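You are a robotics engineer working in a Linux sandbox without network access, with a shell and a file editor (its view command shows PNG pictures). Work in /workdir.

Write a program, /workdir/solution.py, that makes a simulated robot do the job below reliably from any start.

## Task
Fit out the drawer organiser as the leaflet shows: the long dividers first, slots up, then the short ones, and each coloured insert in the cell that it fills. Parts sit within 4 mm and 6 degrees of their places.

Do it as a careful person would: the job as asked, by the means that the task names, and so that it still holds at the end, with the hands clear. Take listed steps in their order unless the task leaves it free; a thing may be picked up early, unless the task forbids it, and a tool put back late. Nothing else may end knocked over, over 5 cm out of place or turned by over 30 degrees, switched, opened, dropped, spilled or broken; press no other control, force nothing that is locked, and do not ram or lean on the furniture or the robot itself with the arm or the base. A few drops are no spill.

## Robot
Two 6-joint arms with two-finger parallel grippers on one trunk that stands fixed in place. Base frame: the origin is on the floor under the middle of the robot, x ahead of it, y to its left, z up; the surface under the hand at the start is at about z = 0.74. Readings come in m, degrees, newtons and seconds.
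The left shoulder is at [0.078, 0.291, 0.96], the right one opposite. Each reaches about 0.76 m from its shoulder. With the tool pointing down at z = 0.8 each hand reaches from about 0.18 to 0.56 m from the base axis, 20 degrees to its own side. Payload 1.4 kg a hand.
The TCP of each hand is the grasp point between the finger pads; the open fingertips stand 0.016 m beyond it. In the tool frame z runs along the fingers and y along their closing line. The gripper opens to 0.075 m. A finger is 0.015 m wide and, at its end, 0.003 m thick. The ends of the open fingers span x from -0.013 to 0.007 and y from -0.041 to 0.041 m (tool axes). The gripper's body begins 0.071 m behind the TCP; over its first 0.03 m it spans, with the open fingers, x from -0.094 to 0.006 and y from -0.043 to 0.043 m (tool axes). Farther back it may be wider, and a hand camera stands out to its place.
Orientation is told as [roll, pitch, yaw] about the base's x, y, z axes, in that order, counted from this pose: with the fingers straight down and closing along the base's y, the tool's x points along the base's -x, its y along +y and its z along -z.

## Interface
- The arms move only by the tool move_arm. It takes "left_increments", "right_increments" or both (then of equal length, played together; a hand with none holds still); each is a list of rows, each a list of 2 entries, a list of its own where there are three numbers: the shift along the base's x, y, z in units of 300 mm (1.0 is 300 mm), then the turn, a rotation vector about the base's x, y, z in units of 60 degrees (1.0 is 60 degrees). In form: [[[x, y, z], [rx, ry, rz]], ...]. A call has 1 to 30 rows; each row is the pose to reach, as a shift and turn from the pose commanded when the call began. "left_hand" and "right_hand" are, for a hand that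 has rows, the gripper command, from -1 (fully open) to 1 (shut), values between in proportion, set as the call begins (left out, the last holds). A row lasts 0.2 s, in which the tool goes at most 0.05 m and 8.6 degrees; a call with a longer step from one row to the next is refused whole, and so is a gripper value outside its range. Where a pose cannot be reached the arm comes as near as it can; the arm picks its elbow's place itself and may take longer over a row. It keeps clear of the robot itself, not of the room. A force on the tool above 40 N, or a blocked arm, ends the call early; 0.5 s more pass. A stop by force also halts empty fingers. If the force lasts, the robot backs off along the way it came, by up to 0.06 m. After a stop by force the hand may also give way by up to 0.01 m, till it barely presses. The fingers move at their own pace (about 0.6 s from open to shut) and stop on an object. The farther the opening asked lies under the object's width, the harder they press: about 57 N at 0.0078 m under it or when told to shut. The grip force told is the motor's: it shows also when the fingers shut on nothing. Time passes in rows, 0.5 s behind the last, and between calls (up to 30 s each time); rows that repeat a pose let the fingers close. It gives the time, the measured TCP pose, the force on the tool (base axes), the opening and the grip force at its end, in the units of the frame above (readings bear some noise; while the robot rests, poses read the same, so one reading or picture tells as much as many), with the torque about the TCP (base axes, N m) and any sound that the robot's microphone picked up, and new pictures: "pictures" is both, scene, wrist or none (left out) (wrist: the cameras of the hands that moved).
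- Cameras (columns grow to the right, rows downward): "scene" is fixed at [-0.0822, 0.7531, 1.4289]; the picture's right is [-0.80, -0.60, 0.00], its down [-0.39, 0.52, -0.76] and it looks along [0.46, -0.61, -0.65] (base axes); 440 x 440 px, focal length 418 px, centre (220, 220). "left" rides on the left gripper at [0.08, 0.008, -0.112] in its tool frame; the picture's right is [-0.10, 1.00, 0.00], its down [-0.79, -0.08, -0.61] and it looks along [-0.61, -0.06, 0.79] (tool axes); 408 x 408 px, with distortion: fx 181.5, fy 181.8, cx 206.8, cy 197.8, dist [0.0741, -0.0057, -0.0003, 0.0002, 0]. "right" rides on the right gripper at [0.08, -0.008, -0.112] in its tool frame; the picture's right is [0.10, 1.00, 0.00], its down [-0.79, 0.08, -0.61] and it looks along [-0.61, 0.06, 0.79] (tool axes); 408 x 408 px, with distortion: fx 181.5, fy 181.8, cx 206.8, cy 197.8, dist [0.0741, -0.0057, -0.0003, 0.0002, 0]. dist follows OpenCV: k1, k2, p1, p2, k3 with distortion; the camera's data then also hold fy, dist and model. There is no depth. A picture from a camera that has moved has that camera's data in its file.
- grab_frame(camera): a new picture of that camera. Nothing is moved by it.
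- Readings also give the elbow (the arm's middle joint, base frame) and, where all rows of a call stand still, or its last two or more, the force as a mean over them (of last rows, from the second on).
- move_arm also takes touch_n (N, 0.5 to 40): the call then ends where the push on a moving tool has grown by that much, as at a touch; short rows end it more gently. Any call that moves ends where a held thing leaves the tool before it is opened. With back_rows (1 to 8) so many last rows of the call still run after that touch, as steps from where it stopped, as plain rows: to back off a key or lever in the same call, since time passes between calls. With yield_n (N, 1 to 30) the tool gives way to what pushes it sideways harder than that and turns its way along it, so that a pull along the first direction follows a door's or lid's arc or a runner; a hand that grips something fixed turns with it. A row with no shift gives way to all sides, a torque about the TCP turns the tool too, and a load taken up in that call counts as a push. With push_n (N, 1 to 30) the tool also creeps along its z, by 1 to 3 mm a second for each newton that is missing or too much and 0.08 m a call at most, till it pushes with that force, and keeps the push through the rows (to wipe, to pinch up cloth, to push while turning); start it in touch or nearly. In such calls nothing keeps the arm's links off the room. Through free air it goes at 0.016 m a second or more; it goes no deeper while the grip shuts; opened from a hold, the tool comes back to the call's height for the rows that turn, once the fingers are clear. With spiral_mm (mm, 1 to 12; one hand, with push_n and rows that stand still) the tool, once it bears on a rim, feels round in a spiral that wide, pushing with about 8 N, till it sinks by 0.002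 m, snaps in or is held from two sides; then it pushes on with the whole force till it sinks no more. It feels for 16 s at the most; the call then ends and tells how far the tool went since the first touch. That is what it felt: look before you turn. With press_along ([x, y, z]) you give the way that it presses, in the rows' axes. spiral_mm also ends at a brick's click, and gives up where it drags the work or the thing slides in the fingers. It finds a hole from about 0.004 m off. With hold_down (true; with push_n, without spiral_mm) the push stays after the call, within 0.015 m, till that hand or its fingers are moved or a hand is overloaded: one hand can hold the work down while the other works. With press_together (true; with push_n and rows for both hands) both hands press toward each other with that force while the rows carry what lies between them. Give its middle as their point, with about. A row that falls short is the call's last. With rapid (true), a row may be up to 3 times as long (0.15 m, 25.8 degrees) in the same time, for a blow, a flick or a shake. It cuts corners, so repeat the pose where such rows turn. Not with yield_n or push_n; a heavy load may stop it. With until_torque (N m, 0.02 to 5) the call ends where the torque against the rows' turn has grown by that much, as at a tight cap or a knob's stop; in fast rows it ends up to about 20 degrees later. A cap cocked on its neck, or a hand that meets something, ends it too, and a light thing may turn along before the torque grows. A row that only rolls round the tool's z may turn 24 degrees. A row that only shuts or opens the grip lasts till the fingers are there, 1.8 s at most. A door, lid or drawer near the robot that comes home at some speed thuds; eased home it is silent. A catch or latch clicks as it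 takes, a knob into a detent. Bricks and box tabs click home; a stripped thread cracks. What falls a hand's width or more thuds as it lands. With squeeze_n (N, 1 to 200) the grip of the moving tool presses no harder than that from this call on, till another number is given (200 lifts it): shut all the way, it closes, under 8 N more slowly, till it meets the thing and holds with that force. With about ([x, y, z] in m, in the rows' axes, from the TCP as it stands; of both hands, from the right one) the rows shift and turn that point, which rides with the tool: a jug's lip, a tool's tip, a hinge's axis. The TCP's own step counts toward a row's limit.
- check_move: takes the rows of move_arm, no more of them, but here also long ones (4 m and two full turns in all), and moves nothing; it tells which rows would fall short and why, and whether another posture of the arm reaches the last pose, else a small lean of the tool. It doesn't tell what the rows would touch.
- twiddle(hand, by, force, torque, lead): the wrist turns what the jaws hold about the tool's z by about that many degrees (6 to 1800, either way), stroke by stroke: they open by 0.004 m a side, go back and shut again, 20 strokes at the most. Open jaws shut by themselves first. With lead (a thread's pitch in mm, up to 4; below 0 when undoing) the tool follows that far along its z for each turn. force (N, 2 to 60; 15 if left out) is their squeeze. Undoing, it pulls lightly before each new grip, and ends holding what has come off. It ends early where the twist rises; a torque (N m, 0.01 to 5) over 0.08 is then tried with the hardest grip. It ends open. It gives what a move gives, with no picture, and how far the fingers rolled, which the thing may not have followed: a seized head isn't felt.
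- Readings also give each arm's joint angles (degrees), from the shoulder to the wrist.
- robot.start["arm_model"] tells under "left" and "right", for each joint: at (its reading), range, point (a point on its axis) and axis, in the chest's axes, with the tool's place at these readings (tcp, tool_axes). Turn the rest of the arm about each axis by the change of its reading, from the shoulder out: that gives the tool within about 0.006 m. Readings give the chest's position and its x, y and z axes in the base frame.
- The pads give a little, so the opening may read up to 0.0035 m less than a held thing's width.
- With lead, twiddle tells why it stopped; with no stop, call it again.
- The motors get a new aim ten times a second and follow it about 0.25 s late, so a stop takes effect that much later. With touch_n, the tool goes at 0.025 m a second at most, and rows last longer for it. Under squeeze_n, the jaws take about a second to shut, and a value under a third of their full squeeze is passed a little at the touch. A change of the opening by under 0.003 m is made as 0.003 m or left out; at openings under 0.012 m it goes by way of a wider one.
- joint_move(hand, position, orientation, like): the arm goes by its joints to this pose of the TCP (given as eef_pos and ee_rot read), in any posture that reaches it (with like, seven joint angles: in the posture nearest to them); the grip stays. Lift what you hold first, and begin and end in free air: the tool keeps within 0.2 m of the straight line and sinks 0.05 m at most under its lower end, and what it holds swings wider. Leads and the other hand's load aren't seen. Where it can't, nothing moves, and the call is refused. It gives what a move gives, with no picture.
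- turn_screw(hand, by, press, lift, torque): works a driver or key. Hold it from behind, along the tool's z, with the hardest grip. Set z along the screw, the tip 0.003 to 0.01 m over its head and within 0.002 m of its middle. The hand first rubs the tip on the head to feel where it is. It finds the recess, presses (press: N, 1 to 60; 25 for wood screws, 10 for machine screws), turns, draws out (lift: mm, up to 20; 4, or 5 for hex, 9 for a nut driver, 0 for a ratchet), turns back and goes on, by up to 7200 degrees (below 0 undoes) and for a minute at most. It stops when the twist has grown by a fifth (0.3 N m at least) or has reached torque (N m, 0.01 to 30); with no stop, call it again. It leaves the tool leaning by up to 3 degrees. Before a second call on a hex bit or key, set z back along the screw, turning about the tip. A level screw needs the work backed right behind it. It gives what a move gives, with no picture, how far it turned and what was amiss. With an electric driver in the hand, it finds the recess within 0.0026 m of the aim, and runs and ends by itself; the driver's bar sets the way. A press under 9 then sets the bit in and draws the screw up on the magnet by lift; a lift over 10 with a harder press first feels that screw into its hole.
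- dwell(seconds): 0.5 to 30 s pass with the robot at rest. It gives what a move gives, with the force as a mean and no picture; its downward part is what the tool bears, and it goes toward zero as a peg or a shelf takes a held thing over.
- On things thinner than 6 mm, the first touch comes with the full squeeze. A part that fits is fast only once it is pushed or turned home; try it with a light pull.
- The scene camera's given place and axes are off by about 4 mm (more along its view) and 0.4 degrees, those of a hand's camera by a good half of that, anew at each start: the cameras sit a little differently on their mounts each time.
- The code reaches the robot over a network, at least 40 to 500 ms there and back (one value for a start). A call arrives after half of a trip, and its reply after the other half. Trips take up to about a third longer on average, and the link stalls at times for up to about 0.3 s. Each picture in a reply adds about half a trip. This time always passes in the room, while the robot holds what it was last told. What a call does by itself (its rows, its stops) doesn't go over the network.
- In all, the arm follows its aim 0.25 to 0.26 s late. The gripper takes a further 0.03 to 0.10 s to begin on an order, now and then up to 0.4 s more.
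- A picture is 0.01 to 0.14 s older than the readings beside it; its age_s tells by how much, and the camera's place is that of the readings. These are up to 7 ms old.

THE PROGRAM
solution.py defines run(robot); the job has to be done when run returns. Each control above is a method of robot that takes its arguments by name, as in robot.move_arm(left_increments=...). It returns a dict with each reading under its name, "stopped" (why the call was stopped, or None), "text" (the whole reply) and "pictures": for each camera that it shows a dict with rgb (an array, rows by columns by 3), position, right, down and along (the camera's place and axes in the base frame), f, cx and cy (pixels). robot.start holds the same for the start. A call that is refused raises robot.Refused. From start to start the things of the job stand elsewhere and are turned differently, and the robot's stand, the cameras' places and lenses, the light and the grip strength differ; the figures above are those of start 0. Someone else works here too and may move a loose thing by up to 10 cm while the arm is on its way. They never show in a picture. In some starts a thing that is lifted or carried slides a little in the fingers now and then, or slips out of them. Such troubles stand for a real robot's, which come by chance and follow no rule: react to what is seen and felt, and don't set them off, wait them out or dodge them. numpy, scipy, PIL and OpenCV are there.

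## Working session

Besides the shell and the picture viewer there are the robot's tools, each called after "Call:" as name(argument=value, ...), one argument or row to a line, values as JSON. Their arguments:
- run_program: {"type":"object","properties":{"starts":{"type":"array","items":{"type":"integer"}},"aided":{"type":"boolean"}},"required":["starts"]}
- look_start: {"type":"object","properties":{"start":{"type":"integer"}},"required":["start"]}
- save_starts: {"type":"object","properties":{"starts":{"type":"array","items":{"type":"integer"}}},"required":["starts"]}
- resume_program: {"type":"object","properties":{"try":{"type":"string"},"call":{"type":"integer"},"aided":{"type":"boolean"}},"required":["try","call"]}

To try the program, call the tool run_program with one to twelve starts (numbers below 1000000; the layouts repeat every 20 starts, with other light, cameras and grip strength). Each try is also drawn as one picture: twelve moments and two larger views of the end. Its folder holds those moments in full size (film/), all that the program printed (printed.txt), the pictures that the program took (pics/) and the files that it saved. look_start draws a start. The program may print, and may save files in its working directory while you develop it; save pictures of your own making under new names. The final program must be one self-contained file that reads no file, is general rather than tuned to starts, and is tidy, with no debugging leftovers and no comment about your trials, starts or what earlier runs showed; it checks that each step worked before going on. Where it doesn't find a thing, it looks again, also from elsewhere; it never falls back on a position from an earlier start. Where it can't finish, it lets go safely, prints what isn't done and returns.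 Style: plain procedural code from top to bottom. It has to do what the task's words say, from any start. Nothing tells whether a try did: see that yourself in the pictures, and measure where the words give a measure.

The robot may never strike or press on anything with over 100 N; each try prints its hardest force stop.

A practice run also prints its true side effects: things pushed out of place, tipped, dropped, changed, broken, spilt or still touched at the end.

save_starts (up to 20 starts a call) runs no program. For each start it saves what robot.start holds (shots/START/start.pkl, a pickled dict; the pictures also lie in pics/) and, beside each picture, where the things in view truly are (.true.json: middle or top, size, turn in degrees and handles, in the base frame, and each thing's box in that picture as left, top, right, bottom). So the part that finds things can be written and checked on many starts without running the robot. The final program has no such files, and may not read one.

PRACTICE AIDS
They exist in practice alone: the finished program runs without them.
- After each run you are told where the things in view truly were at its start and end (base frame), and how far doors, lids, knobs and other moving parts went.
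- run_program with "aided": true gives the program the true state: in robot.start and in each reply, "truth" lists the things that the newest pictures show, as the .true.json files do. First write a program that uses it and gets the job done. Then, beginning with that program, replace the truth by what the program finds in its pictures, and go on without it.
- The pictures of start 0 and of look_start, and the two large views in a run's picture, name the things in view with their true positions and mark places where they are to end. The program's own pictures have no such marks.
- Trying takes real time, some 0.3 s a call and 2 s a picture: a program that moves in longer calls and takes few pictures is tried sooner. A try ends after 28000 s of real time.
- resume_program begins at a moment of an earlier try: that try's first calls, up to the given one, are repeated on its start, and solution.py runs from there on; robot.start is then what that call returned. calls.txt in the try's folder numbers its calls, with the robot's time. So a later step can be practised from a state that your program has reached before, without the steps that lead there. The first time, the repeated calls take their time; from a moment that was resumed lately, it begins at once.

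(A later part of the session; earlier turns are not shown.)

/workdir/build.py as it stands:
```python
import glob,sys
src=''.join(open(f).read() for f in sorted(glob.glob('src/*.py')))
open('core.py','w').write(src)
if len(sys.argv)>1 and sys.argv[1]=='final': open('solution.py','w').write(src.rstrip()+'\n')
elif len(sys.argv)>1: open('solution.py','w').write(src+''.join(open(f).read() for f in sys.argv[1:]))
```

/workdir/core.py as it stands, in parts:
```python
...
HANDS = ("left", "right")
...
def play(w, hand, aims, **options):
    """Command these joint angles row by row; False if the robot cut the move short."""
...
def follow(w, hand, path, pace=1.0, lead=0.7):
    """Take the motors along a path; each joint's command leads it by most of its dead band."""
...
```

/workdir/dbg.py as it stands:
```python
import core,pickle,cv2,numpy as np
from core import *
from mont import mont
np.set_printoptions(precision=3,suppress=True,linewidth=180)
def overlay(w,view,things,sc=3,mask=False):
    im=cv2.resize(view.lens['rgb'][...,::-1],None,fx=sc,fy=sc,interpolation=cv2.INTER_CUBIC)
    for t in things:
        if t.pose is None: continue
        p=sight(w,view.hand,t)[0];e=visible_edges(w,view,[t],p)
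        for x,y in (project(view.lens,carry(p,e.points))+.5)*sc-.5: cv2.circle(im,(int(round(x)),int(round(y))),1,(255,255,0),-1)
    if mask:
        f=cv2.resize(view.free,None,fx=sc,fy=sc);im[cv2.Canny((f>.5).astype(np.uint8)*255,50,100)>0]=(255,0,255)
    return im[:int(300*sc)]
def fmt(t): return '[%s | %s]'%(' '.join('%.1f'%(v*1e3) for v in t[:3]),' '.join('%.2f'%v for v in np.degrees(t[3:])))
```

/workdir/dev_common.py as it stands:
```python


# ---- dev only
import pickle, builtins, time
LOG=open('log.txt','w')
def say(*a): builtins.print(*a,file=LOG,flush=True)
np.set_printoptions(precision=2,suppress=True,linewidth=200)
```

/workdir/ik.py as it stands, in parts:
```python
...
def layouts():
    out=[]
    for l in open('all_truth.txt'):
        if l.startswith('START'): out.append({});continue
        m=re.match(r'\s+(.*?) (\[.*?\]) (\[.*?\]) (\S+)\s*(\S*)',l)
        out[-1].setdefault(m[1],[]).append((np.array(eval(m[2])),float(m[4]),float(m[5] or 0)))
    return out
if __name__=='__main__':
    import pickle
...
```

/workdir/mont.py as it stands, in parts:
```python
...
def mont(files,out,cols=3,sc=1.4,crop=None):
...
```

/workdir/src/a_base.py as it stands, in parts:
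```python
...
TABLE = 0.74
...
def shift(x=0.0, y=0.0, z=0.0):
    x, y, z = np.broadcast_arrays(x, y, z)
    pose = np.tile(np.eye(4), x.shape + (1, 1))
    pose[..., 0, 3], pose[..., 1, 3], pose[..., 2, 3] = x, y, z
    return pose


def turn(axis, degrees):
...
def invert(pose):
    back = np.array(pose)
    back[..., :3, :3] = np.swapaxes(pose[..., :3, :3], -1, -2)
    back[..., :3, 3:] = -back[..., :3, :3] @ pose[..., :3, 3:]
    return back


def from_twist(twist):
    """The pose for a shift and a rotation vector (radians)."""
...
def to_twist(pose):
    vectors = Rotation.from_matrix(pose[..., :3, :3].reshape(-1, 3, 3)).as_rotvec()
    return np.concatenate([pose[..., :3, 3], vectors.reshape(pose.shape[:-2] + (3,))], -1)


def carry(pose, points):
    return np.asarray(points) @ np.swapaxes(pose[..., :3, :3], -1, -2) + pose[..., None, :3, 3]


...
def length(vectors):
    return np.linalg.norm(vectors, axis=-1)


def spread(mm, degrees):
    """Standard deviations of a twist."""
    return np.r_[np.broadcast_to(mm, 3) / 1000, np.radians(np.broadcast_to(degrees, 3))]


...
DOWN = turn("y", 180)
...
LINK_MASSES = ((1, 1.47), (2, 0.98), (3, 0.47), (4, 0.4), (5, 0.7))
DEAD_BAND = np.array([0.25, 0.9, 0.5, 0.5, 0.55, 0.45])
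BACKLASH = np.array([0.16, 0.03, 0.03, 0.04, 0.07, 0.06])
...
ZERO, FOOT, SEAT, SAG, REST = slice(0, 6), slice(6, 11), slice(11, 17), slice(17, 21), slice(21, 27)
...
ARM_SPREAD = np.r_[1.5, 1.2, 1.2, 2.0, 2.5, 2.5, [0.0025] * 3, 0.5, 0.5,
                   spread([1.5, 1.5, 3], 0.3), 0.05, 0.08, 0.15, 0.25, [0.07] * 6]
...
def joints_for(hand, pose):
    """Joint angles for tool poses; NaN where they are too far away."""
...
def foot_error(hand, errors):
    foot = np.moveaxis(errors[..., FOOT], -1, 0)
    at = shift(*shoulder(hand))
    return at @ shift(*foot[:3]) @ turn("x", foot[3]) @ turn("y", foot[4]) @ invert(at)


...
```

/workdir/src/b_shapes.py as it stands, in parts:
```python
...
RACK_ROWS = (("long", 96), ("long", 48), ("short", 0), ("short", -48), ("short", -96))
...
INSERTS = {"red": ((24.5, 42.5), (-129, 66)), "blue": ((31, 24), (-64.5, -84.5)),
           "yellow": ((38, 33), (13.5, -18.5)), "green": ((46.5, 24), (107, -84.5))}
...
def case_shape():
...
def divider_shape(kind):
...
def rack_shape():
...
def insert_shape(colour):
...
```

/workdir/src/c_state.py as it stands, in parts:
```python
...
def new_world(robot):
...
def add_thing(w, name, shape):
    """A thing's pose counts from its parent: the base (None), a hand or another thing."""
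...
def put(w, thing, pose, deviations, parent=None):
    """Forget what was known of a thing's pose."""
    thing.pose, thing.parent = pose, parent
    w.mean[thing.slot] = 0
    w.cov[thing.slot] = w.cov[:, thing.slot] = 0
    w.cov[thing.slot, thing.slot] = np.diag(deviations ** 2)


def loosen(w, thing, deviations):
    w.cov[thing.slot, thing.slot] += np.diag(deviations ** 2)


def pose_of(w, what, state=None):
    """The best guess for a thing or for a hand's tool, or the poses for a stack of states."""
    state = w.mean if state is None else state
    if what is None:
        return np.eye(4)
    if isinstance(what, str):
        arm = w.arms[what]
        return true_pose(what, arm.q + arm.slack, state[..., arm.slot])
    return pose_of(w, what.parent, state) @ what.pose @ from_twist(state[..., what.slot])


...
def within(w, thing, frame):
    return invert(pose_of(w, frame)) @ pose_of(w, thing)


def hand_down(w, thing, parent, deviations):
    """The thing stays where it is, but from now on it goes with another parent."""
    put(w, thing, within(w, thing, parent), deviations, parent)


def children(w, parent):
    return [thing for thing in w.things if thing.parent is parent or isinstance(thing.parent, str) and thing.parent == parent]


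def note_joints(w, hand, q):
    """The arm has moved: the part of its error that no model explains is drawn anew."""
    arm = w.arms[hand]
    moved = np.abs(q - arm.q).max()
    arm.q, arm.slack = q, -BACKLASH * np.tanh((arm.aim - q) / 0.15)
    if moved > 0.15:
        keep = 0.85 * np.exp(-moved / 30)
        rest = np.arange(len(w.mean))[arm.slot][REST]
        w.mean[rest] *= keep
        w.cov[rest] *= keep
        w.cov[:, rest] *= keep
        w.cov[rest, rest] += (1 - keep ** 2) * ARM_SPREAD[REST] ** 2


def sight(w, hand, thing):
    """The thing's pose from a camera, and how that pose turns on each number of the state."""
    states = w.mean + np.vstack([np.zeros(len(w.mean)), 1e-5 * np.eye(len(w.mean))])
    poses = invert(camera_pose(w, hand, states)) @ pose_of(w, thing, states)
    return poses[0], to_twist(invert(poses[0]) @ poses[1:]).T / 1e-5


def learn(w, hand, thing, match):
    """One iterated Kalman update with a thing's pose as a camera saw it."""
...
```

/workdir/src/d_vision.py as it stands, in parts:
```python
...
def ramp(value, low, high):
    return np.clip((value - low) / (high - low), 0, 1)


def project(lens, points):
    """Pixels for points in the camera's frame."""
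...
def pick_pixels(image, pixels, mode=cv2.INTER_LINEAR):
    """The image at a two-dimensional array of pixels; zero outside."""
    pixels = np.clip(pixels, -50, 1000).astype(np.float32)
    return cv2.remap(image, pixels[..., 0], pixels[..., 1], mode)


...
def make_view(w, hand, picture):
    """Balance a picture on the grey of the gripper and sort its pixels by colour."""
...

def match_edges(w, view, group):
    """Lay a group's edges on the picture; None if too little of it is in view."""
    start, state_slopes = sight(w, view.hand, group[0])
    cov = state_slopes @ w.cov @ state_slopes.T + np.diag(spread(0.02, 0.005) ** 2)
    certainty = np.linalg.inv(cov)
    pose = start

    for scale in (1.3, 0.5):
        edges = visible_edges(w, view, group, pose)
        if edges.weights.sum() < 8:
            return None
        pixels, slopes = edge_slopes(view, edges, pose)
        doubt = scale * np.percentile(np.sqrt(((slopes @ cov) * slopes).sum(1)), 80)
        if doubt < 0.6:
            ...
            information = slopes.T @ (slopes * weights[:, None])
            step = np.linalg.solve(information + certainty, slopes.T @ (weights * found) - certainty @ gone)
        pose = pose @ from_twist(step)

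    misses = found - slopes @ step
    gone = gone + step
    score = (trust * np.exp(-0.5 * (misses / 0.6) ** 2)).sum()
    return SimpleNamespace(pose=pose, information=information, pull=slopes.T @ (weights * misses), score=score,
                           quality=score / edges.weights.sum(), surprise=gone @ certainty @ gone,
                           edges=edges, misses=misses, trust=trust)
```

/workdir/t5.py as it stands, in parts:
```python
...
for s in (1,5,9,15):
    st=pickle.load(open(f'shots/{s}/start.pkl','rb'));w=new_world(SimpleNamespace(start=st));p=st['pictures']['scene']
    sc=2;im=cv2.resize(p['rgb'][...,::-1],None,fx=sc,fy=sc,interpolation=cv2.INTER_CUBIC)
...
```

```bash
cd /workdir; cat runs/007_start0/log.txt | cut -c1-600; python3 - <<'E'
import pickle,numpy as np
np.set_printoptions(precision=2,suppress=True,linewidth=200)
rec=pickle.load(open('runs/007_start0/rec.pkl','rb'))
for n,h,mode,dz,k,g,aim,q,way,qj in rec[:40]: print(n,mode,dz,k,'err',g-q,'lead',aim-q,'qj',qj-q)
E
```

```text
0 left 0 0 [1.14 1.87 0.26 1.3  1.  ]
0 left 0 -0.008 [1.95 0.88 1.6  0.87 1.3 ]
1 left 1 0 [1.32 1.57 2.12 2.81 1.8 ]
1 left 1 -0.008 [1.74 1.09 0.89 0.57 2.86]
2 left 2 0 [0.63 2.28 0.67 1.18 0.31]
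2 left 2 -0.008 [1.7  1.2  1.02 0.62 0.56]
3 left 0 0 [1.25 0.43 0.53 1.2  1.32]
3 left 0 -0.008 [1.48 1.55 1.24 1.22 1.26]
4 left 1 0 [1.85 0.63 0.8  0.95 0.69]
4 left 1 -0.008 [1.18 0.5  1.41 1.53 0.88]
5 left 2 0 [1.   1.91 1.84 0.42 0.67]
5 left 2 -0.008 [1.58 0.81 0.81 0.75 1.18]
6 left 0 0 [1.48 1.19 1.29 2.27 1.42]
6 left 0 -0.008 [1.76 0.85 0.71 1.17 1.04]
7 left 1 0 [1.62 0.98 1.15 0.96 0.64]
7 left 1 -0.008 [0.64 1.1  0.64 1.27 1.21]
8 left 2 0 [0.59 0.85 1.24 1.67 1.07]
8 left 2 -0.008 [0.87 0.74 0.98 0.41 0.52]
9 right 0 0 [1.8  1.04 1.03 1.8  0.59]
9 right 0 -0.008 [1.98 1.5  1.46 1.32 0.82]
10 right 1 0 [2.53 1.48 0.73 1.17 2.23]
10 right 1 -0.008 [2.14 0.36 1.12 0.97 0.56]
11 right 2 0 [2.65 2.06 1.   1.12 1.43]
11 right 2 -0.008 [2.18 0.7  0.52 0.65 0.81]
12 right 0 0 [0.85 1.2  1.22 1.07 0.58]
12 right 0 -0.008 [2.33 0.27 1.11 0.96 0.32]
13 right 1 0 [3.28 2.81 2.07 1.05 1.7 ]
13 right 1 -0.008 [3.5  1.72 2.45 2.24 1.01]
14 right 2 0 [1.52 1.76 1.95 0.94 0.99]
14 right 2 -0.008 [2.04 1.39 1.44 0.61 0.51]
15 right 0 0 [2.83 0.7  2.24 1.31 0.81]
15 right 0 -0.008 [3.52 1.43 0.92 1.1  0.37]
16 right 1 0 [2.79 1.37 1.38 0.69 0.37]
16 right 1 -0.008 [2.39 2.41 0.89 1.65 1.7 ]
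17 right 2 0 [2.07 0.85 2.15 1.06 0.96]
17 right 2 -0.008 [1.17 0.92 0.61 0.74 0.68]
['stopped', 'text', 'taken', 'pictures'] taken
0 0 0 0 err [ 0.07 -0.03  0.13 -0.29 -0.16  0.15] lead [-0.27  0.63  0.51 -0.68 -0.62 -0.22] qj [ 0.01 -0.   -0.03  0.07  0.05 -0.05]
0 0 0 1 err [-0.26 -0.15  0.1  -0.12  0.04 -0.07] lead [-0.11  0.51  0.61 -0.8  -0.58  0.2 ] qj [-0.02  0.08 -0.06  0.05 -0.05 -0.08]
0 0 0 2 err [ 0.04 -0.05 -0.3   0.38  0.1  -0.03] lead [-0.11 -0.59  0.31 -0.42 -0.52  0.24] qj [-0.02  0.08  0.04 -0.05  0.01  0.07]
0 0 0 3 err [-0.13 -0.08 -0.26  0.32  0.11 -0.18] lead [ 0.02 -0.62 -0.56  0.62 -0.51  0.09] qj [ 0.01  0.04 -0.02 -0.02  0.02  0.02]
0 0 0 4 err [-0.05 -0.09 -0.21  0.08 -0.05  0.05] lead [-0.2  -0.71 -0.77  0.7   0.28 -0.22] qj [-0.01 -0.07  0.03 -0.06  0.07  0.04]
0 0 -0.008 0 err [ 0.14  0.15 -0.06 -0.33 -0.15  0.34] lead [-0.19  0.81  0.32 -0.72  0.2   0.06] qj [-0.01  0.06 -0.03 -0.04 -0.04  0.03]
0 0 -0.008 1 err [ 0.07 -0.23  0.04  0.16  0.01  0.11] lead [ 0.22  0.59 -0.26 -0.56 -0.32  0.38] qj [ 0.01 -0.02  0.06 -0.05 -0.08  0.01]
0 0 -0.008 2 err [-0.18 -0.1   0.01  0.15 -0.01  0.13] lead [ 0.04 -0.64 -0.29  0.45 -0.34  0.4 ] qj [-0.04  0.01  0.03  0.04  0.    0.03]
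0 0 -0.008 3 err [ 0.07 -0.05 -0.01  0.16 -0.02 -0.02] lead [-0.08 -0.69 -0.31  0.61 -0.35  0.38] qj [ 0.01  0.05  0.02  0.06 -0.01 -0.03]
0 0 -0.008 4 err [-0.18 -0.15  0.05  0.11 -0.   -0.04] lead [-0.03 -0.84 -0.25  0.72 -0.33  0.36] qj [-0.04 -0.05  0.08  0.    0.01  0.05]
1 1 0 0 err [ 0.03 -0.15  0.78 -1.02  0.07 -0.07] lead [-0.3   0.51  1.16 -1.41  0.53 -0.44] qj [-0.05 -0.09  0.17 -0.07  0.03  0.02]
1 1 0 1 err [ 0.03 -0.06 -0.77  0.59 -0.1  -0.09] lead [-0.31 -0.6   0.39 -0.82  0.35 -0.47] qj [-0.06 -0.   -0.08  0.03 -0.04 -0.01]
1 1 0 2 err [ 0.18 -0.03 -0.58  0.24  0.17  0.08] lead [-0.15 -0.63 -0.88  0.54 -0.16 -0.3 ] qj [-0.01  0.03 -0.09 -0.01  0.03  0.06]
1 1 0 3 err [ 0.01 -0.1   0.75 -0.21  0.03  0.11] lead [ 0.16 -0.71 -0.13  0.33  0.36 -0.27] qj [-0.08 -0.04  0.14 -0.07 -0.   -0.01]
1 1 0 4 err [-0.06  0.   -0.29  0.07  0.1   0.31] lead [ 0.09 -0.7   0.01 -0.23  0.43 -0.06] qj [ 0.05  0.06 -0.    0.02  0.06  0.09]
1 1 -0.008 0 err [-0.1   0.13 -0.24 -0.06  0.08 -0.13] lead [ 0.07  0.79  0.14 -0.45  0.53  0.25] qj [ 0.01  0.02 -0.08  0.1   0.04 -0.04]
1 1 -0.008 1 err [-0.01 -0.21 -0.04 -0.15 -0.15  0.09] lead [-0.16  0.58 -0.34 -0.54  0.31 -0.18] qj [ 0.   -0.02  0.12 -0.09  0.02 -0.03]
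1 1 -0.008 2 err [ 0.02  0.02 -0.14  0.3  -0.07  0.05] lead [-0.13 -0.52 -0.44 -0.24 -0.4  -0.22] qj [ 0.03  0.1  -0.19  0.06 -0.01  0.04]
1 1 -0.008 3 err [-0.09 -0.14  0.11 -0.01 -0.09 -0.03] lead [-0.24 -0.68 -0.33  0.29 -0.42 -0.3 ] qj [-0.08 -0.05  0.07 -0.05 -0.03 -0.05]
1 1 -0.008 4 err [ 0.15 -0.01 -0.22 -0.31  0.03  0.06] lead [-0.09 -0.69  0.08 -0.01 -0.3  -0.21] qj [-0.04 -0.02 -0.06  0.05 -0.01 -0.06]
2 2 0 0 err [-0.09 -0.02  0.27 -0.42 -0.09  0.03] lead [ 0.25  0.64  0.65 -0.81  0.36  0.41] qj [ 0.04  0.06 -0.1   0.08  0.08  0.07]
2 2 0 1 err [ 0.19 -0.09 -0.21  0.22 -0.15 -0.15] lead [ 0.04  0.57  0.44 -0.58  0.31  0.22] qj [ 0.01 -0.01  0.02  0.02  0.02 -0.02]
2 2 0 2 err [-0.05 -0.1  -0.06  0.01 -0.08  0.06] lead [ 0.1  -0.64 -0.36  0.31 -0.41 -0.21] qj [-0.03 -0.02  0.07 -0.   -0.01 -0.  ]
2 2 0 3 err [ 0.12  0.03 -0.07  0.06 -0.03  0.17] lead [-0.03 -0.61 -0.44  0.36 -0.36 -0.1 ] qj [ 0.04  0.   -0.04  0.05  0.04  0.  ]
2 2 0 4 err [-0.08 -0.06  0.1  -0.11 -0.13 -0.12] lead [ 0.07 -0.7  -0.34  0.19 -0.46  0.15] qj [-0.06 -0.08  0.03 -0.11 -0.06 -0.08]
2 2 -0.008 0 err [-0.11  0.34 -0.01 -0.38  0.07  0.04] lead [ 0.04  1.    0.37 -0.77 -0.39 -0.33] qj [ 0.02 -0.01 -0.07  0.03  0.04 -0.02]
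2 2 -0.008 1 err [ 0.1  -0.16  0.   -0.04  0.03  0.19] lead [-0.05  0.83  0.38 -0.81 -0.42 -0.18] qj [ 0.02 -0.01  0.04 -0.02  0.    0.03]
2 2 -0.008 2 err [-0.12 -0.01 -0.13  0.17  0.02 -0.12] lead [ 0.03 -0.55  0.25 -0.6  -0.44  0.15] qj [ 0.01  0.05 -0.09  0.09 -0.01  0.01]
2 2 -0.008 3 err [ 0.1  -0.04 -0.04  0.05  0.11  0.15] lead [-0.05 -0.58 -0.34  0.35 -0.35 -0.12] qj [ 0.02  0.01 -0.    0.07  0.08  0.08]
2 2 -0.008 4 err [-0.07  0.04 -0.06  0.01 -0.06  0.09] lead [ 0.08 -0.5  -0.36  0.31  0.27  0.36] qj [ 0.05  0.09 -0.03  0.03  0.01  0.12]
3 0 0 0 err [-0.2   0.02  0.32 -0.52 -0.19  0.06] lead [ 0.14  0.68  0.7  -0.91  0.21  0.43] qj [ 0.    0.01 -0.01  0.03  0.   -0.07]
3 0 0 1 err [ 0.03  0.   -0.35  0.37  0.    0.04] lead [-0.12  0.66  0.35 -0.54 -0.33  0.42] qj [ 0.03  0.1  -0.08  0.11 -0.    0.01]
3 0 0 2 err [ 0.03 -0.05 -0.22  0.22 -0.07  0.02] lead [-0.12  0.61 -0.52  0.52 -0.4   0.39] qj [ 0.02  0.04 -0.05  0.06 -0.07 -0.01]
3 0 0 3 err [ 0.14 -0.05  0.47 -0.55  0.    0.01] lead [-0.01 -0.59 -0.04 -0.03 -0.33  0.39] qj [-0.06 -0.06  0.04 -0.   -0.   -0.02]
3 0 0 4 err [-0.14 -0.01  0.24 -0.11 -0.04 -0.09] lead [ 0.01 -0.6   0.54 -0.41 -0.37  0.28] qj [-0.05 -0.01  0.01  0.04 -0.05 -0.02]
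3 0 -0.008 0 err [ 0.11  0.11  0.28 -0.26  0.11 -0.32] lead [-0.22  0.77  0.66 -0.65 -0.35  0.02] qj [ 0.01 -0.03  0.12 -0.05  0.    0.05]
3 0 -0.008 1 err [-0.21 -0.13 -0.11  0.03 -0.08 -0.06] lead [-0.06  0.65  0.55 -0.63  0.25 -0.33] qj [-0.01  0.03 -0.08  0.05  0.01  0.01]
3 0 -0.008 2 err [ 0.08 -0.03 -0.02 -0.05 -0.11 -0.13] lead [-0.07 -0.57 -0.32 -0.7   0.22 -0.4 ] qj [-0.03  0.03  0.02 -0.03 -0.01 -0.06]
3 0 -0.008 3 err [-0.1  -0.   -0.02 -0.01  0.09  0.09] lead [ 0.05 -0.54 -0.32 -0.66 -0.24 -0.31] qj [-0.01  0.05 -0.09  0.01 -0.01  0.06]
3 0 -0.008 4 err [ 0.12 -0.04  0.   -0.01  0.08  0.3 ] lead [-0.03 -0.58 -0.3  -0.67 -0.25 -0.1 ] qj [ 0.02  0.02 -0.06  0.01 -0.03 -0.03]
```

```bash
cd /workdir; python3 - <<'E'
import pickle,numpy as np
from core import *
np.set_printoptions(precision=2,suppress=True,linewidth=200)
for s in(0,3):
  rec=pickle.load(open(f'runs/007_start{s}/rec.pkl','rb'))
  for hh in HANDS:
    R=[r for r in rec if r[1]==hh]
    aim=np.array([r[6] for r in R]);q=np.array([r[7] for r in R]);way=np.array([r[8] for r in R]);k=np.array([r[4] for r in R]);qj=np.array([r[9] for r in R])
    lead=aim-qj;dq=np.diff(qj,axis=0,prepend=qj[:1])
    for nm,sel in(('follow',k==0),('nudge',k>0)):
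        mv=(dq*way>.1)&sel[:,None]
        P=np.array([[f(lead[mv[:,j]&(way[:,j]==sg),j]) if (mv[:,j]&(way[:,j]==sg)).any() else np.nan for j in range(6)] for f in(np.mean,np.std) for sg in(1,-1)])
        print(s,hh,nm,'band',(P[0]-P[1])/2,'bias',(P[0]+P[1])/2,'sd',np.nanmean(P[2:],0))
    da=np.diff(aim,axis=0,prepend=aim[:1]);still=(np.abs(da)<1e-9)&(k>0)[:,None]
    print('   moved though not told',[round(float(np.sqrt(np.mean(dq[still[:,j],j]**2))),2) for j in range(6)])
E
```

```text
0 left follow band [0.22  nan  nan  nan 0.46 0.23] bias [-0.04   nan   nan   nan -0.05  0.06] sd [0.08 0.15 0.21 0.18 0.15 0.15]
0 left nudge band [0.08 0.64 0.4  0.46 0.31 0.25] bias [-0.01 -0.06  0.03 -0.15 -0.04  0.03] sd [0.07 0.14 0.19 0.22 0.09 0.11]
   moved though not told [0.09, 0.1, 0.17, 0.11, 0.08, 0.12]
0 right follow band [0.17 0.64  nan  nan 0.33 0.21] bias [-0.02  0.07   nan   nan  0.09  0.02] sd [0.09 0.07 0.3  0.3  0.08 0.08]
0 right nudge band [0.07 0.59 0.38 0.46 0.3  0.27] bias [-0.01  0.06 -0.22  0.    0.01  0.03] sd [0.07 0.09 0.23 0.2  0.09 0.12]
   moved though not told [0.09, 0.06, 0.06, 0.1, 0.1, 0.1]
3 left follow band [0.2  0.73  nan  nan 0.41 0.32] bias [-0.03 -0.13   nan   nan -0.07 -0.09] sd [0.09 0.08 0.14 0.19 0.17 0.13]
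3 left nudge band [0.07 0.61 0.45 0.38 0.25 0.23] bias [-0.04 -0.05 -0.03 -0.08 -0.01 -0.09] sd [0.08 0.12 0.22 0.19 0.1  0.12]
   moved though not told [0.09, 0.09, 0.21, 0.18, 0.11, 0.09]
3 right follow band [0.19 0.65  nan  nan 0.45 0.19] bias [-0.01 -0.02   nan   nan  0.01 -0.01] sd [0.07 0.09 0.3  0.24 0.1  0.09]
3 right nudge band [0.07 0.57 0.36 0.36 0.37 0.2 ] bias [-0.02 -0.04 -0.   -0.11  0.04  0.03] sd [0.08 0.13 0.24 0.22 0.13 0.12]
   moved though not told [0.12, 0.11, 0.26, 0.15, 0.08, 0.13]
```

```bash
cd /workdir; cat >> dev_common.py <<'E'
def truth_things(w,truth):
    T={}
    for t in truth: T.setdefault(t['name'],[]).append(t)
    return T
def tpose(t,z=None): return shift(*t['centre'][:2],z or t['centre'][2])@turn('z',t['yaw'])
def fmt(t): return '[%s | %s]'%(' '.join('%.1f'%(v*1e3) for v in t[:3]),' '.join('%.2f'%v for v in np.degrees(t[3:])))
E
cat > dev_jit.py <<'E'
def run(robot):
    w=new_world(robot);T=truth_things(w,robot.start['truth']);rec=[]
    case=add_thing(w,'case',case_shape());put(w,case,tpose(T['bamboo case'][0],.74),spread([1,1,.01],[.01,.01,.5]))
    h='left';a=w.arms[h]
    def see():
        p=robot.grab_frame(camera=h)['pictures'][h];v=make_view(w,h,p);m=match_edges(w,v,[case]);return m
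    for P in (shift(.33,.1,.95)@turn('z',-20)@turn('y',-10),shift(.40,.08,.88)@turn('z',-40)@turn('y',-15),shift(.42,0.02,.85)@turn('z',-80)@turn('y',-10)):
        follow(w,h,[joints_for(h,P@DOWN)]);learn(w,h,case,see())
    for k in range(20):
        aim=a.aim.copy()
        if k>=14: pass
        else: aim[5]+=2*(-1)**k
        play(w,h,np.array([aim]));loosen(w,case,spread(1,.3));m=see()
        q=joints_for(h,np.linalg.inv(foot_error(h,w.mean[a.slot]))@pose_of(w,case)@invert(m.pose)@invert(a.mount@from_twist(w.mean[a.slot][SEAT])))
        rec.append((a.q.copy(),q,np.delete(w.reply[h+'_joint angles'],2),a.aim.copy()))
    R=np.array(rec);R-=R.mean(0)
    for r in R:say('read',r[0],'joints',r[2],'seen',r[1])
E
python3 build.py dev_common.py dev_jit.py
```

```text
(no output)
```

Call:
run_program(
  starts=[3],
  aided=true,
)

```text
start 3: the program ran to its end; ended at 31 s after 46 calls; force stops 0; side effects: none; picture: runs/008_start3/film.png
truly, at the start (base frame, m): bamboo case middle [0.414, -0.024, 0.769], turned -92.0 degrees; long divider middle [0.399, 0.408, 0.774], turned 7.0 degrees; long divider middle [0.405, 0.361, 0.774], turned -173.0 degrees; short divider middle [0.41, 0.313, 0.774], turned 7.0 degrees; short divider middle [0.416, 0.265, 0.774], turned 7.0 degrees; short divider middle [0.421, 0.218, 0.774], turned -173.0 degrees; red insert middle [0.407, -0.355, 0.783], turned -172.0 degrees; yellow insert middle [0.538, -0.363, 0.783], turned 46.0 degrees; green insert middle [0.288, -0.454, 0.778], turned -56.0 degrees; blue insert middle [0.512, -0.259, 0.783], turned -17.0 degrees; bin board middle [0.444, -0.374, 0.744], turned -80.0 degrees; divider board middle [0.41, 0.313, 0.752], turned -83.0 degrees
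truly, at the end (base frame, m): bamboo case middle [0.414, -0.024, 0.769], turned -92.0 degrees; long divider middle [0.399, 0.408, 0.774], turned 7.0 degrees; long divider middle [0.405, 0.361, 0.774], turned -173.0 degrees; short divider middle [0.41, 0.313, 0.774], turned 7.0 degrees; short divider middle [0.416, 0.265, 0.774], turned 7.0 degrees; short divider middle [0.421, 0.218, 0.774], turned -173.0 degrees; red insert middle [0.407, -0.355, 0.783], turned -172.0 degrees; yellow insert middle [0.538, -0.363, 0.783], turned 46.0 degrees; green insert middle [0.288, -0.454, 0.778], turned -56.0 degrees; blue insert middle [0.512, -0.259, 0.783], turned -17.0 degrees; leaflet middle [0.715, -0.03, 0.873], turned -86.0 degrees; divider board middle [0.41, 0.313, 0.752], turned -83.0 degrees; bin board middle [0.444, -0.374, 0.744], turned -80.0 degrees
```

```bash
cd /workdir; cat runs/008_start3/log.txt
```

```text
read [-0.02 -0.05 -0.03 -0.05  0.19  0.84] joints [ 0.01 -0.07 -0.04 -0.07  0.2   0.87] seen [-0.09 -0.09  0.1  -0.17  0.26  0.76]
read [ 0.04 -0.01 -0.07 -0.    0.13 -0.19] joints [ 0.11  0.03 -0.04 -0.07  0.2  -0.13] seen [-0.03  0.01 -0.1  -0.01  0.13 -0.17]
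read [-0.   -0.11  0.07 -0.15  0.1   0.67] joints [ 0.01 -0.07 -0.04 -0.07  0.1   0.67] seen [-0.01 -0.03 -0.03 -0.07  0.1   0.59]
read [ 0.03  0.01 -0.11  0.04  0.1  -0.39] joints [ 0.01  0.03 -0.04 -0.07  0.1  -0.43] seen [-0.   -0.03 -0.02 -0.07  0.11 -0.38]
read [-0.02 -0.08  0.03 -0.1   0.04  0.84] joints [ 0.01 -0.07 -0.04 -0.07  0.1   0.87] seen [-0.    0.01 -0.08 -0.02  0.06  0.81]
read [ 0.02 -0.04  0.02  0.01  0.05 -0.21] joints [ 0.01  0.03 -0.04  0.03  0.1  -0.23] seen [ 0.01 -0.04  0.01  0.    0.08 -0.15]
read [-0.02  0.01 -0.1   0.11  0.    0.63] joints [ 0.01  0.03 -0.04  0.03  0.    0.67] seen [ 0.    0.02 -0.09  0.08  0.03  0.56]
read [ 0.04 -0.    0.01 -0.12  0.01 -0.57] joints [ 0.11  0.03 -0.04 -0.07  0.   -0.53] seen [ 0.   -0.01 -0.01 -0.07  0.02 -0.54]
read [-0.11 -0.04  0.03 -0.12  0.02  0.66] joints [-0.09 -0.07 -0.04 -0.07  0.    0.67] seen [ 0.    0.02 -0.07 -0.02  0.    0.55]
read [-0.09 -0.   -0.01  0.05 -0.   -0.62] joints [-0.09  0.03 -0.04  0.13  0.   -0.53] seen [ 0.01 -0.01  0.    0.04  0.01 -0.53]
read [-0.08  0.05 -0.1   0.12 -0.06  0.76] joints [-0.09 -0.07 -0.04  0.03  0.    0.77] seen [-0.    0.04 -0.11  0.13 -0.04  0.65]
read [ 0.03  0.03  0.02  0.02 -0.05 -0.42] joints [ 0.01  0.03 -0.04  0.03  0.   -0.43] seen [-0.01  0.03 -0.03  0.07 -0.05 -0.44]
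read [-0.07  0.07 -0.07  0.11 -0.12  0.86] joints [-0.09  0.03 -0.04  0.03 -0.1   0.87] seen [ 0.02 -0.02  0.06 -0.01 -0.07  0.82]
read [ 0.04  0.04 -0.03  0.06 -0.05 -0.41] joints [ 0.01  0.03  0.06  0.03 -0.1  -0.43] seen [ 0.    0.02  0.01  0.03 -0.1  -0.36]
read [ 0.04  0.02  0.01  0.04 -0.05 -0.4 ] joints [ 0.01  0.03  0.06  0.03 -0.1  -0.43] seen [ 0.01 -0.02  0.08 -0.02 -0.08 -0.36]
read [ 0.04  0.03  0.02  0.02 -0.05 -0.4 ] joints [ 0.01  0.03  0.06  0.03 -0.1  -0.43] seen [ 0.01  0.    0.06  0.01 -0.09 -0.36]
read [ 0.03  0.01  0.05  0.01 -0.05 -0.41] joints [ 0.01  0.03  0.06  0.03 -0.1  -0.43] seen [ 0.02  0.03  0.02  0.04 -0.09 -0.36]
read [ 0.04 -0.    0.1  -0.03 -0.05 -0.4 ] joints [ 0.01  0.03  0.06  0.03 -0.1  -0.43] seen [ 0.02  0.    0.08 -0.   -0.08 -0.35]
read [ 0.04 -0.    0.1  -0.03 -0.05 -0.4 ] joints [ 0.01  0.03  0.06  0.03 -0.1  -0.43] seen [ 0.02  0.04  0.03  0.04 -0.1  -0.37]
read [ 0.02  0.06  0.05  0.02 -0.13 -0.43] joints [ 0.01  0.03  0.06  0.03 -0.1  -0.43] seen [ 0.02  0.03  0.06  0.03 -0.1  -0.37]
```

```bash
cd /workdir
python3 - <<'E'
s=open('src/a_base.py').read()
s=s.replace("[0.25, 0.9, 0.5, 0.5, 0.55, 0.45]","[0.13, 0.65, 0.42, 0.45, 0.35, 0.24]")
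open('src/a_base.py','w').write(s)
s=open('src/c_state.py').read()
a=s.index('def note_joints');b=s.index('def sight')
s=s[:a]+'''def note_joints(w, hand, q):
    """The arm has moved: the part of its error that no model explains is drawn anew."""
    arm = w.arms[hand]
    keep = 0.45 * np.exp(-np.abs(q - arm.q).max() / 30)
    arm.q, arm.slack = q, -BACKLASH * np.tanh((arm.aim - q) / 0.15)
    rest = np.arange(len(w.mean))[arm.slot][REST]
    w.mean[rest] *= keep
    w.cov[rest] *= keep
    w.cov[:, rest] *= keep
    w.cov[rest, rest] += (1 - keep ** 2) * ARM_SPREAD[REST] ** 2


'''+s[b:]
a=s.index('def put');b=s.index('def pose_of')
s=s[:a]+'''def doubt_about(deviations, frame=np.eye(4)):
    """The covariance of a thing's twist, for deviations along and about the axes of a frame on it."""
    slopes = to_twist(frame @ from_twist(1e-5 * np.eye(6)) @ invert(frame)).T / 1e-5
    return slopes @ np.diag(deviations ** 2) @ slopes.T


def put(w, thing, pose, doubt, parent=None):
    """Forget what was known of a thing's pose."""
    thing.pose, thing.parent = pose, parent
    w.mean[thing.slot] = 0
    w.cov[thing.slot] = w.cov[:, thing.slot] = 0
    w.cov[thing.slot, thing.slot] = doubt


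def loosen(w, thing, doubt):
    w.cov[thing.slot, thing.slot] += doubt


'''+s[b:]
s=s.replace('''def hand_down(w, thing, parent, deviations):''','''def hand_down(w, thing, parent, doubt):''').replace("within(w, thing, parent), deviations, parent)","within(w, thing, parent), doubt, parent)")
open('src/c_state.py','w').write(s)
s=open('src/d_vision.py').read()
s=s.replace('''def match_edges(w, view, group):
    """Lay a group's edges on the picture; None if too little of it is in view."""
    start, state_slopes = sight(w, view.hand, group[0])
    cov = state_slopes @ w.cov @ state_slopes.T + np.diag(spread(0.02, 0.005) ** 2)
    certainty = np.linalg.inv(cov)
''','''def expect(w, hand, thing):
    """The pose in which a camera should see a thing, and its covariance."""
    pose, slopes = sight(w, hand, thing)
    return pose, slopes @ w.cov @ slopes.T + doubt_about(spread(0.02, 0.005))


def match_edges(w, view, group, start, cov):
    """Lay a group's edges on the picture, near this pose from the camera; None if too little is in view."""
    certainty = np.linalg.inv(cov)
''')
open('src/d_vision.py','w').write(s)
E
cat > src/g_find.py <<'E'
# ---------------------------------------------------------------- finding things

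PLAN_STEP = 0.004
PLAN = np.stack(np.meshgrid(np.arange(0.1, 0.9, PLAN_STEP), np.arange(-0.8, 0.8, PLAN_STEP), indexing="ij"), -1)
UPRIGHT = [np.eye(4)]
FALLEN = [turn("x", 90), turn("x", -90), turn("y", 90), turn("y", -90), turn("x", 180)]


def floor_plan(view, colour, heights):
    """Over the table: 1 where a block of this colour may stand, -1 where none can, 0 where the picture doesn't tell."""
    plans = []
    for z in heights:
        seen = carry(invert(view.camera), np.dstack([PLAN, np.full(PLAN.shape[:2], z)]))
        pixels = project(view.lens, seen)
        plans.append((seen[..., 2] > 0.03) * pick_pixels(view.free, pixels) * (2 * pick_pixels(view.colours[colour], pixels) - 1))
    return np.min(plans, 0).astype(np.float32)


def guesses(view, shape, stance, count):
    """The likeliest poses for a shape that stands on the table in this way, by its colour alone."""
    low, high = np.sort(carry(stance, shape.bounds), 0)
    plan = floor_plan(view, shape.colour, (TABLE + 0.008, TABLE + max(0.008, high[2] - low[2] - 0.002)))
    rim = 0.012
    reach = int((length(high[:2]) + 2 * rim) / PLAN_STEP)
    cells = np.stack(np.meshgrid(*[np.arange(-reach, reach + 1) * PLAN_STEP] * 2, indexing="ij"), -1)
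    yaws = np.arange(0, 180, 3 if high[:2].max() > 0.1 else 7.5)
    scores = []
    for yaw in yaws:
        beyond = (np.abs(cells @ turn("z", yaw)[:2, :2]) - high[:2]).max(-1)
        inside, around = ramp(-beyond, -0.002, 0.002), (beyond > 0.002) & (beyond < rim)
        kernel = inside / inside.sum() - 0.3 * around / around.sum()
        scores.append(cv2.filter2D(plan, -1, kernel.astype(np.float32), borderType=cv2.BORDER_CONSTANT))
    best, which, poses = np.max(scores, 0), np.argmax(scores, 0), []
    while len(poses) < count and best.max() > 0.45:
        cell = np.unravel_index(best.argmax(), best.shape)
        poses.append(shift(*PLAN[cell], TABLE - low[2]) @ turn("z", yaws[which[cell]]) @ stance)
        best[length(PLAN - PLAN[cell]) < max(0.02, high[:2].min())] = 0
    return poses


def locate(w, view, thing, stances):
    """Search the whole picture for a thing, and place it anew if it is there."""
    before, best = (thing.pose, thing.parent, w.mean.copy(), w.cov.copy()), None
    big = thing.name in ("case", "rack")
    for stance in stances:
        for guess in guesses(view, thing.shape, stance, 3):
            for pose in [guess] if thing.name in INSERTS and stance[2, 2] else [guess, guess @ invert(stance) @ turn("z", 180) @ stance]:
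                put(w, thing, pose, np.zeros((6, 6)))
                cov = doubt_about(spread(8, [2, 2, 3] if big else 6))
                match = match_edges(w, view, [thing] + children(w, thing), invert(view.camera) @ pose, cov)
                if match and match.quality > 0.42 and (best is None or match.merit > best[0].merit):
                    best = match, pose, stance
    thing.pose, thing.parent, w.mean, w.cov = before
    if best is None:
        return False
    match, pose, stance = best
    put(w, thing, pose, doubt_about(spread([50, 50, 0.01], [0.01, 0.01, 15]) if big else spread([50, 50, 8], [8, 8, 15]), invert(stance)))
    learn(w, view.hand, thing, match)
    return match
E
python3 - <<'E'
s=open('/workdir/src/d_vision.py').read()
s=s.replace("quality=score / edges.weights.sum(), ","quality=score / edges.weights.sum(), merit=score - 0.25 * edges.weights.sum(),\n                           ")
open('/workdir/src/d_vision.py','w').write(s)
E
python3 build.py; cat > t6.py <<'E'
from dbg import *
import time,sys
from ik import layouts
L=layouts()
def build(st):
    w=new_world(SimpleNamespace(start=st))
    case=add_thing(w,'case',case_shape());rack=add_thing(w,'rack',rack_shape())
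    for (k,y),fl in zip(RACK_ROWS,(0,180,0,0,180)):
        put(w,add_thing(w,k,divider_shape(k)),shift(0,y/1e3,.034)@turn('z',fl),doubt_about(spread([.5,.5,.1],[1,.05,.2])),rack)
    for c in INSERTS: add_thing(w,c,insert_shape(c))
    return w
if __name__=='__main__':
  ims=[]
  for s in range(20):
    st=pickle.load(open(f'shots/{s}/start.pkl','rb'));w=build(st)
    for h in HANDS:
        v=make_view(w,h,st['pictures'][h]);c=v.colours
        lab=c['red'][...,None]*[0,0,255]+c['green'][...,None]*[0,200,0]+c['blue'][...,None]*[255,0,0]+c['yellow'][...,None]*[0,255,255]+c['dark'][...,None]*[120,60,120]+c['bamboo'][...,None]*[160,200,230]
        ims.append(np.vstack([st['pictures'][h]['rgb'][:270,:,::-1],np.clip(lab*v.free[...,None],0,255).astype(np.uint8)[:270]]))
  mont(ims[:20],'v/a.png',7,.68);mont(ims[20:],'v/b.png',7,.68)
E
python3 t6.py
```

```text
(no output)
```

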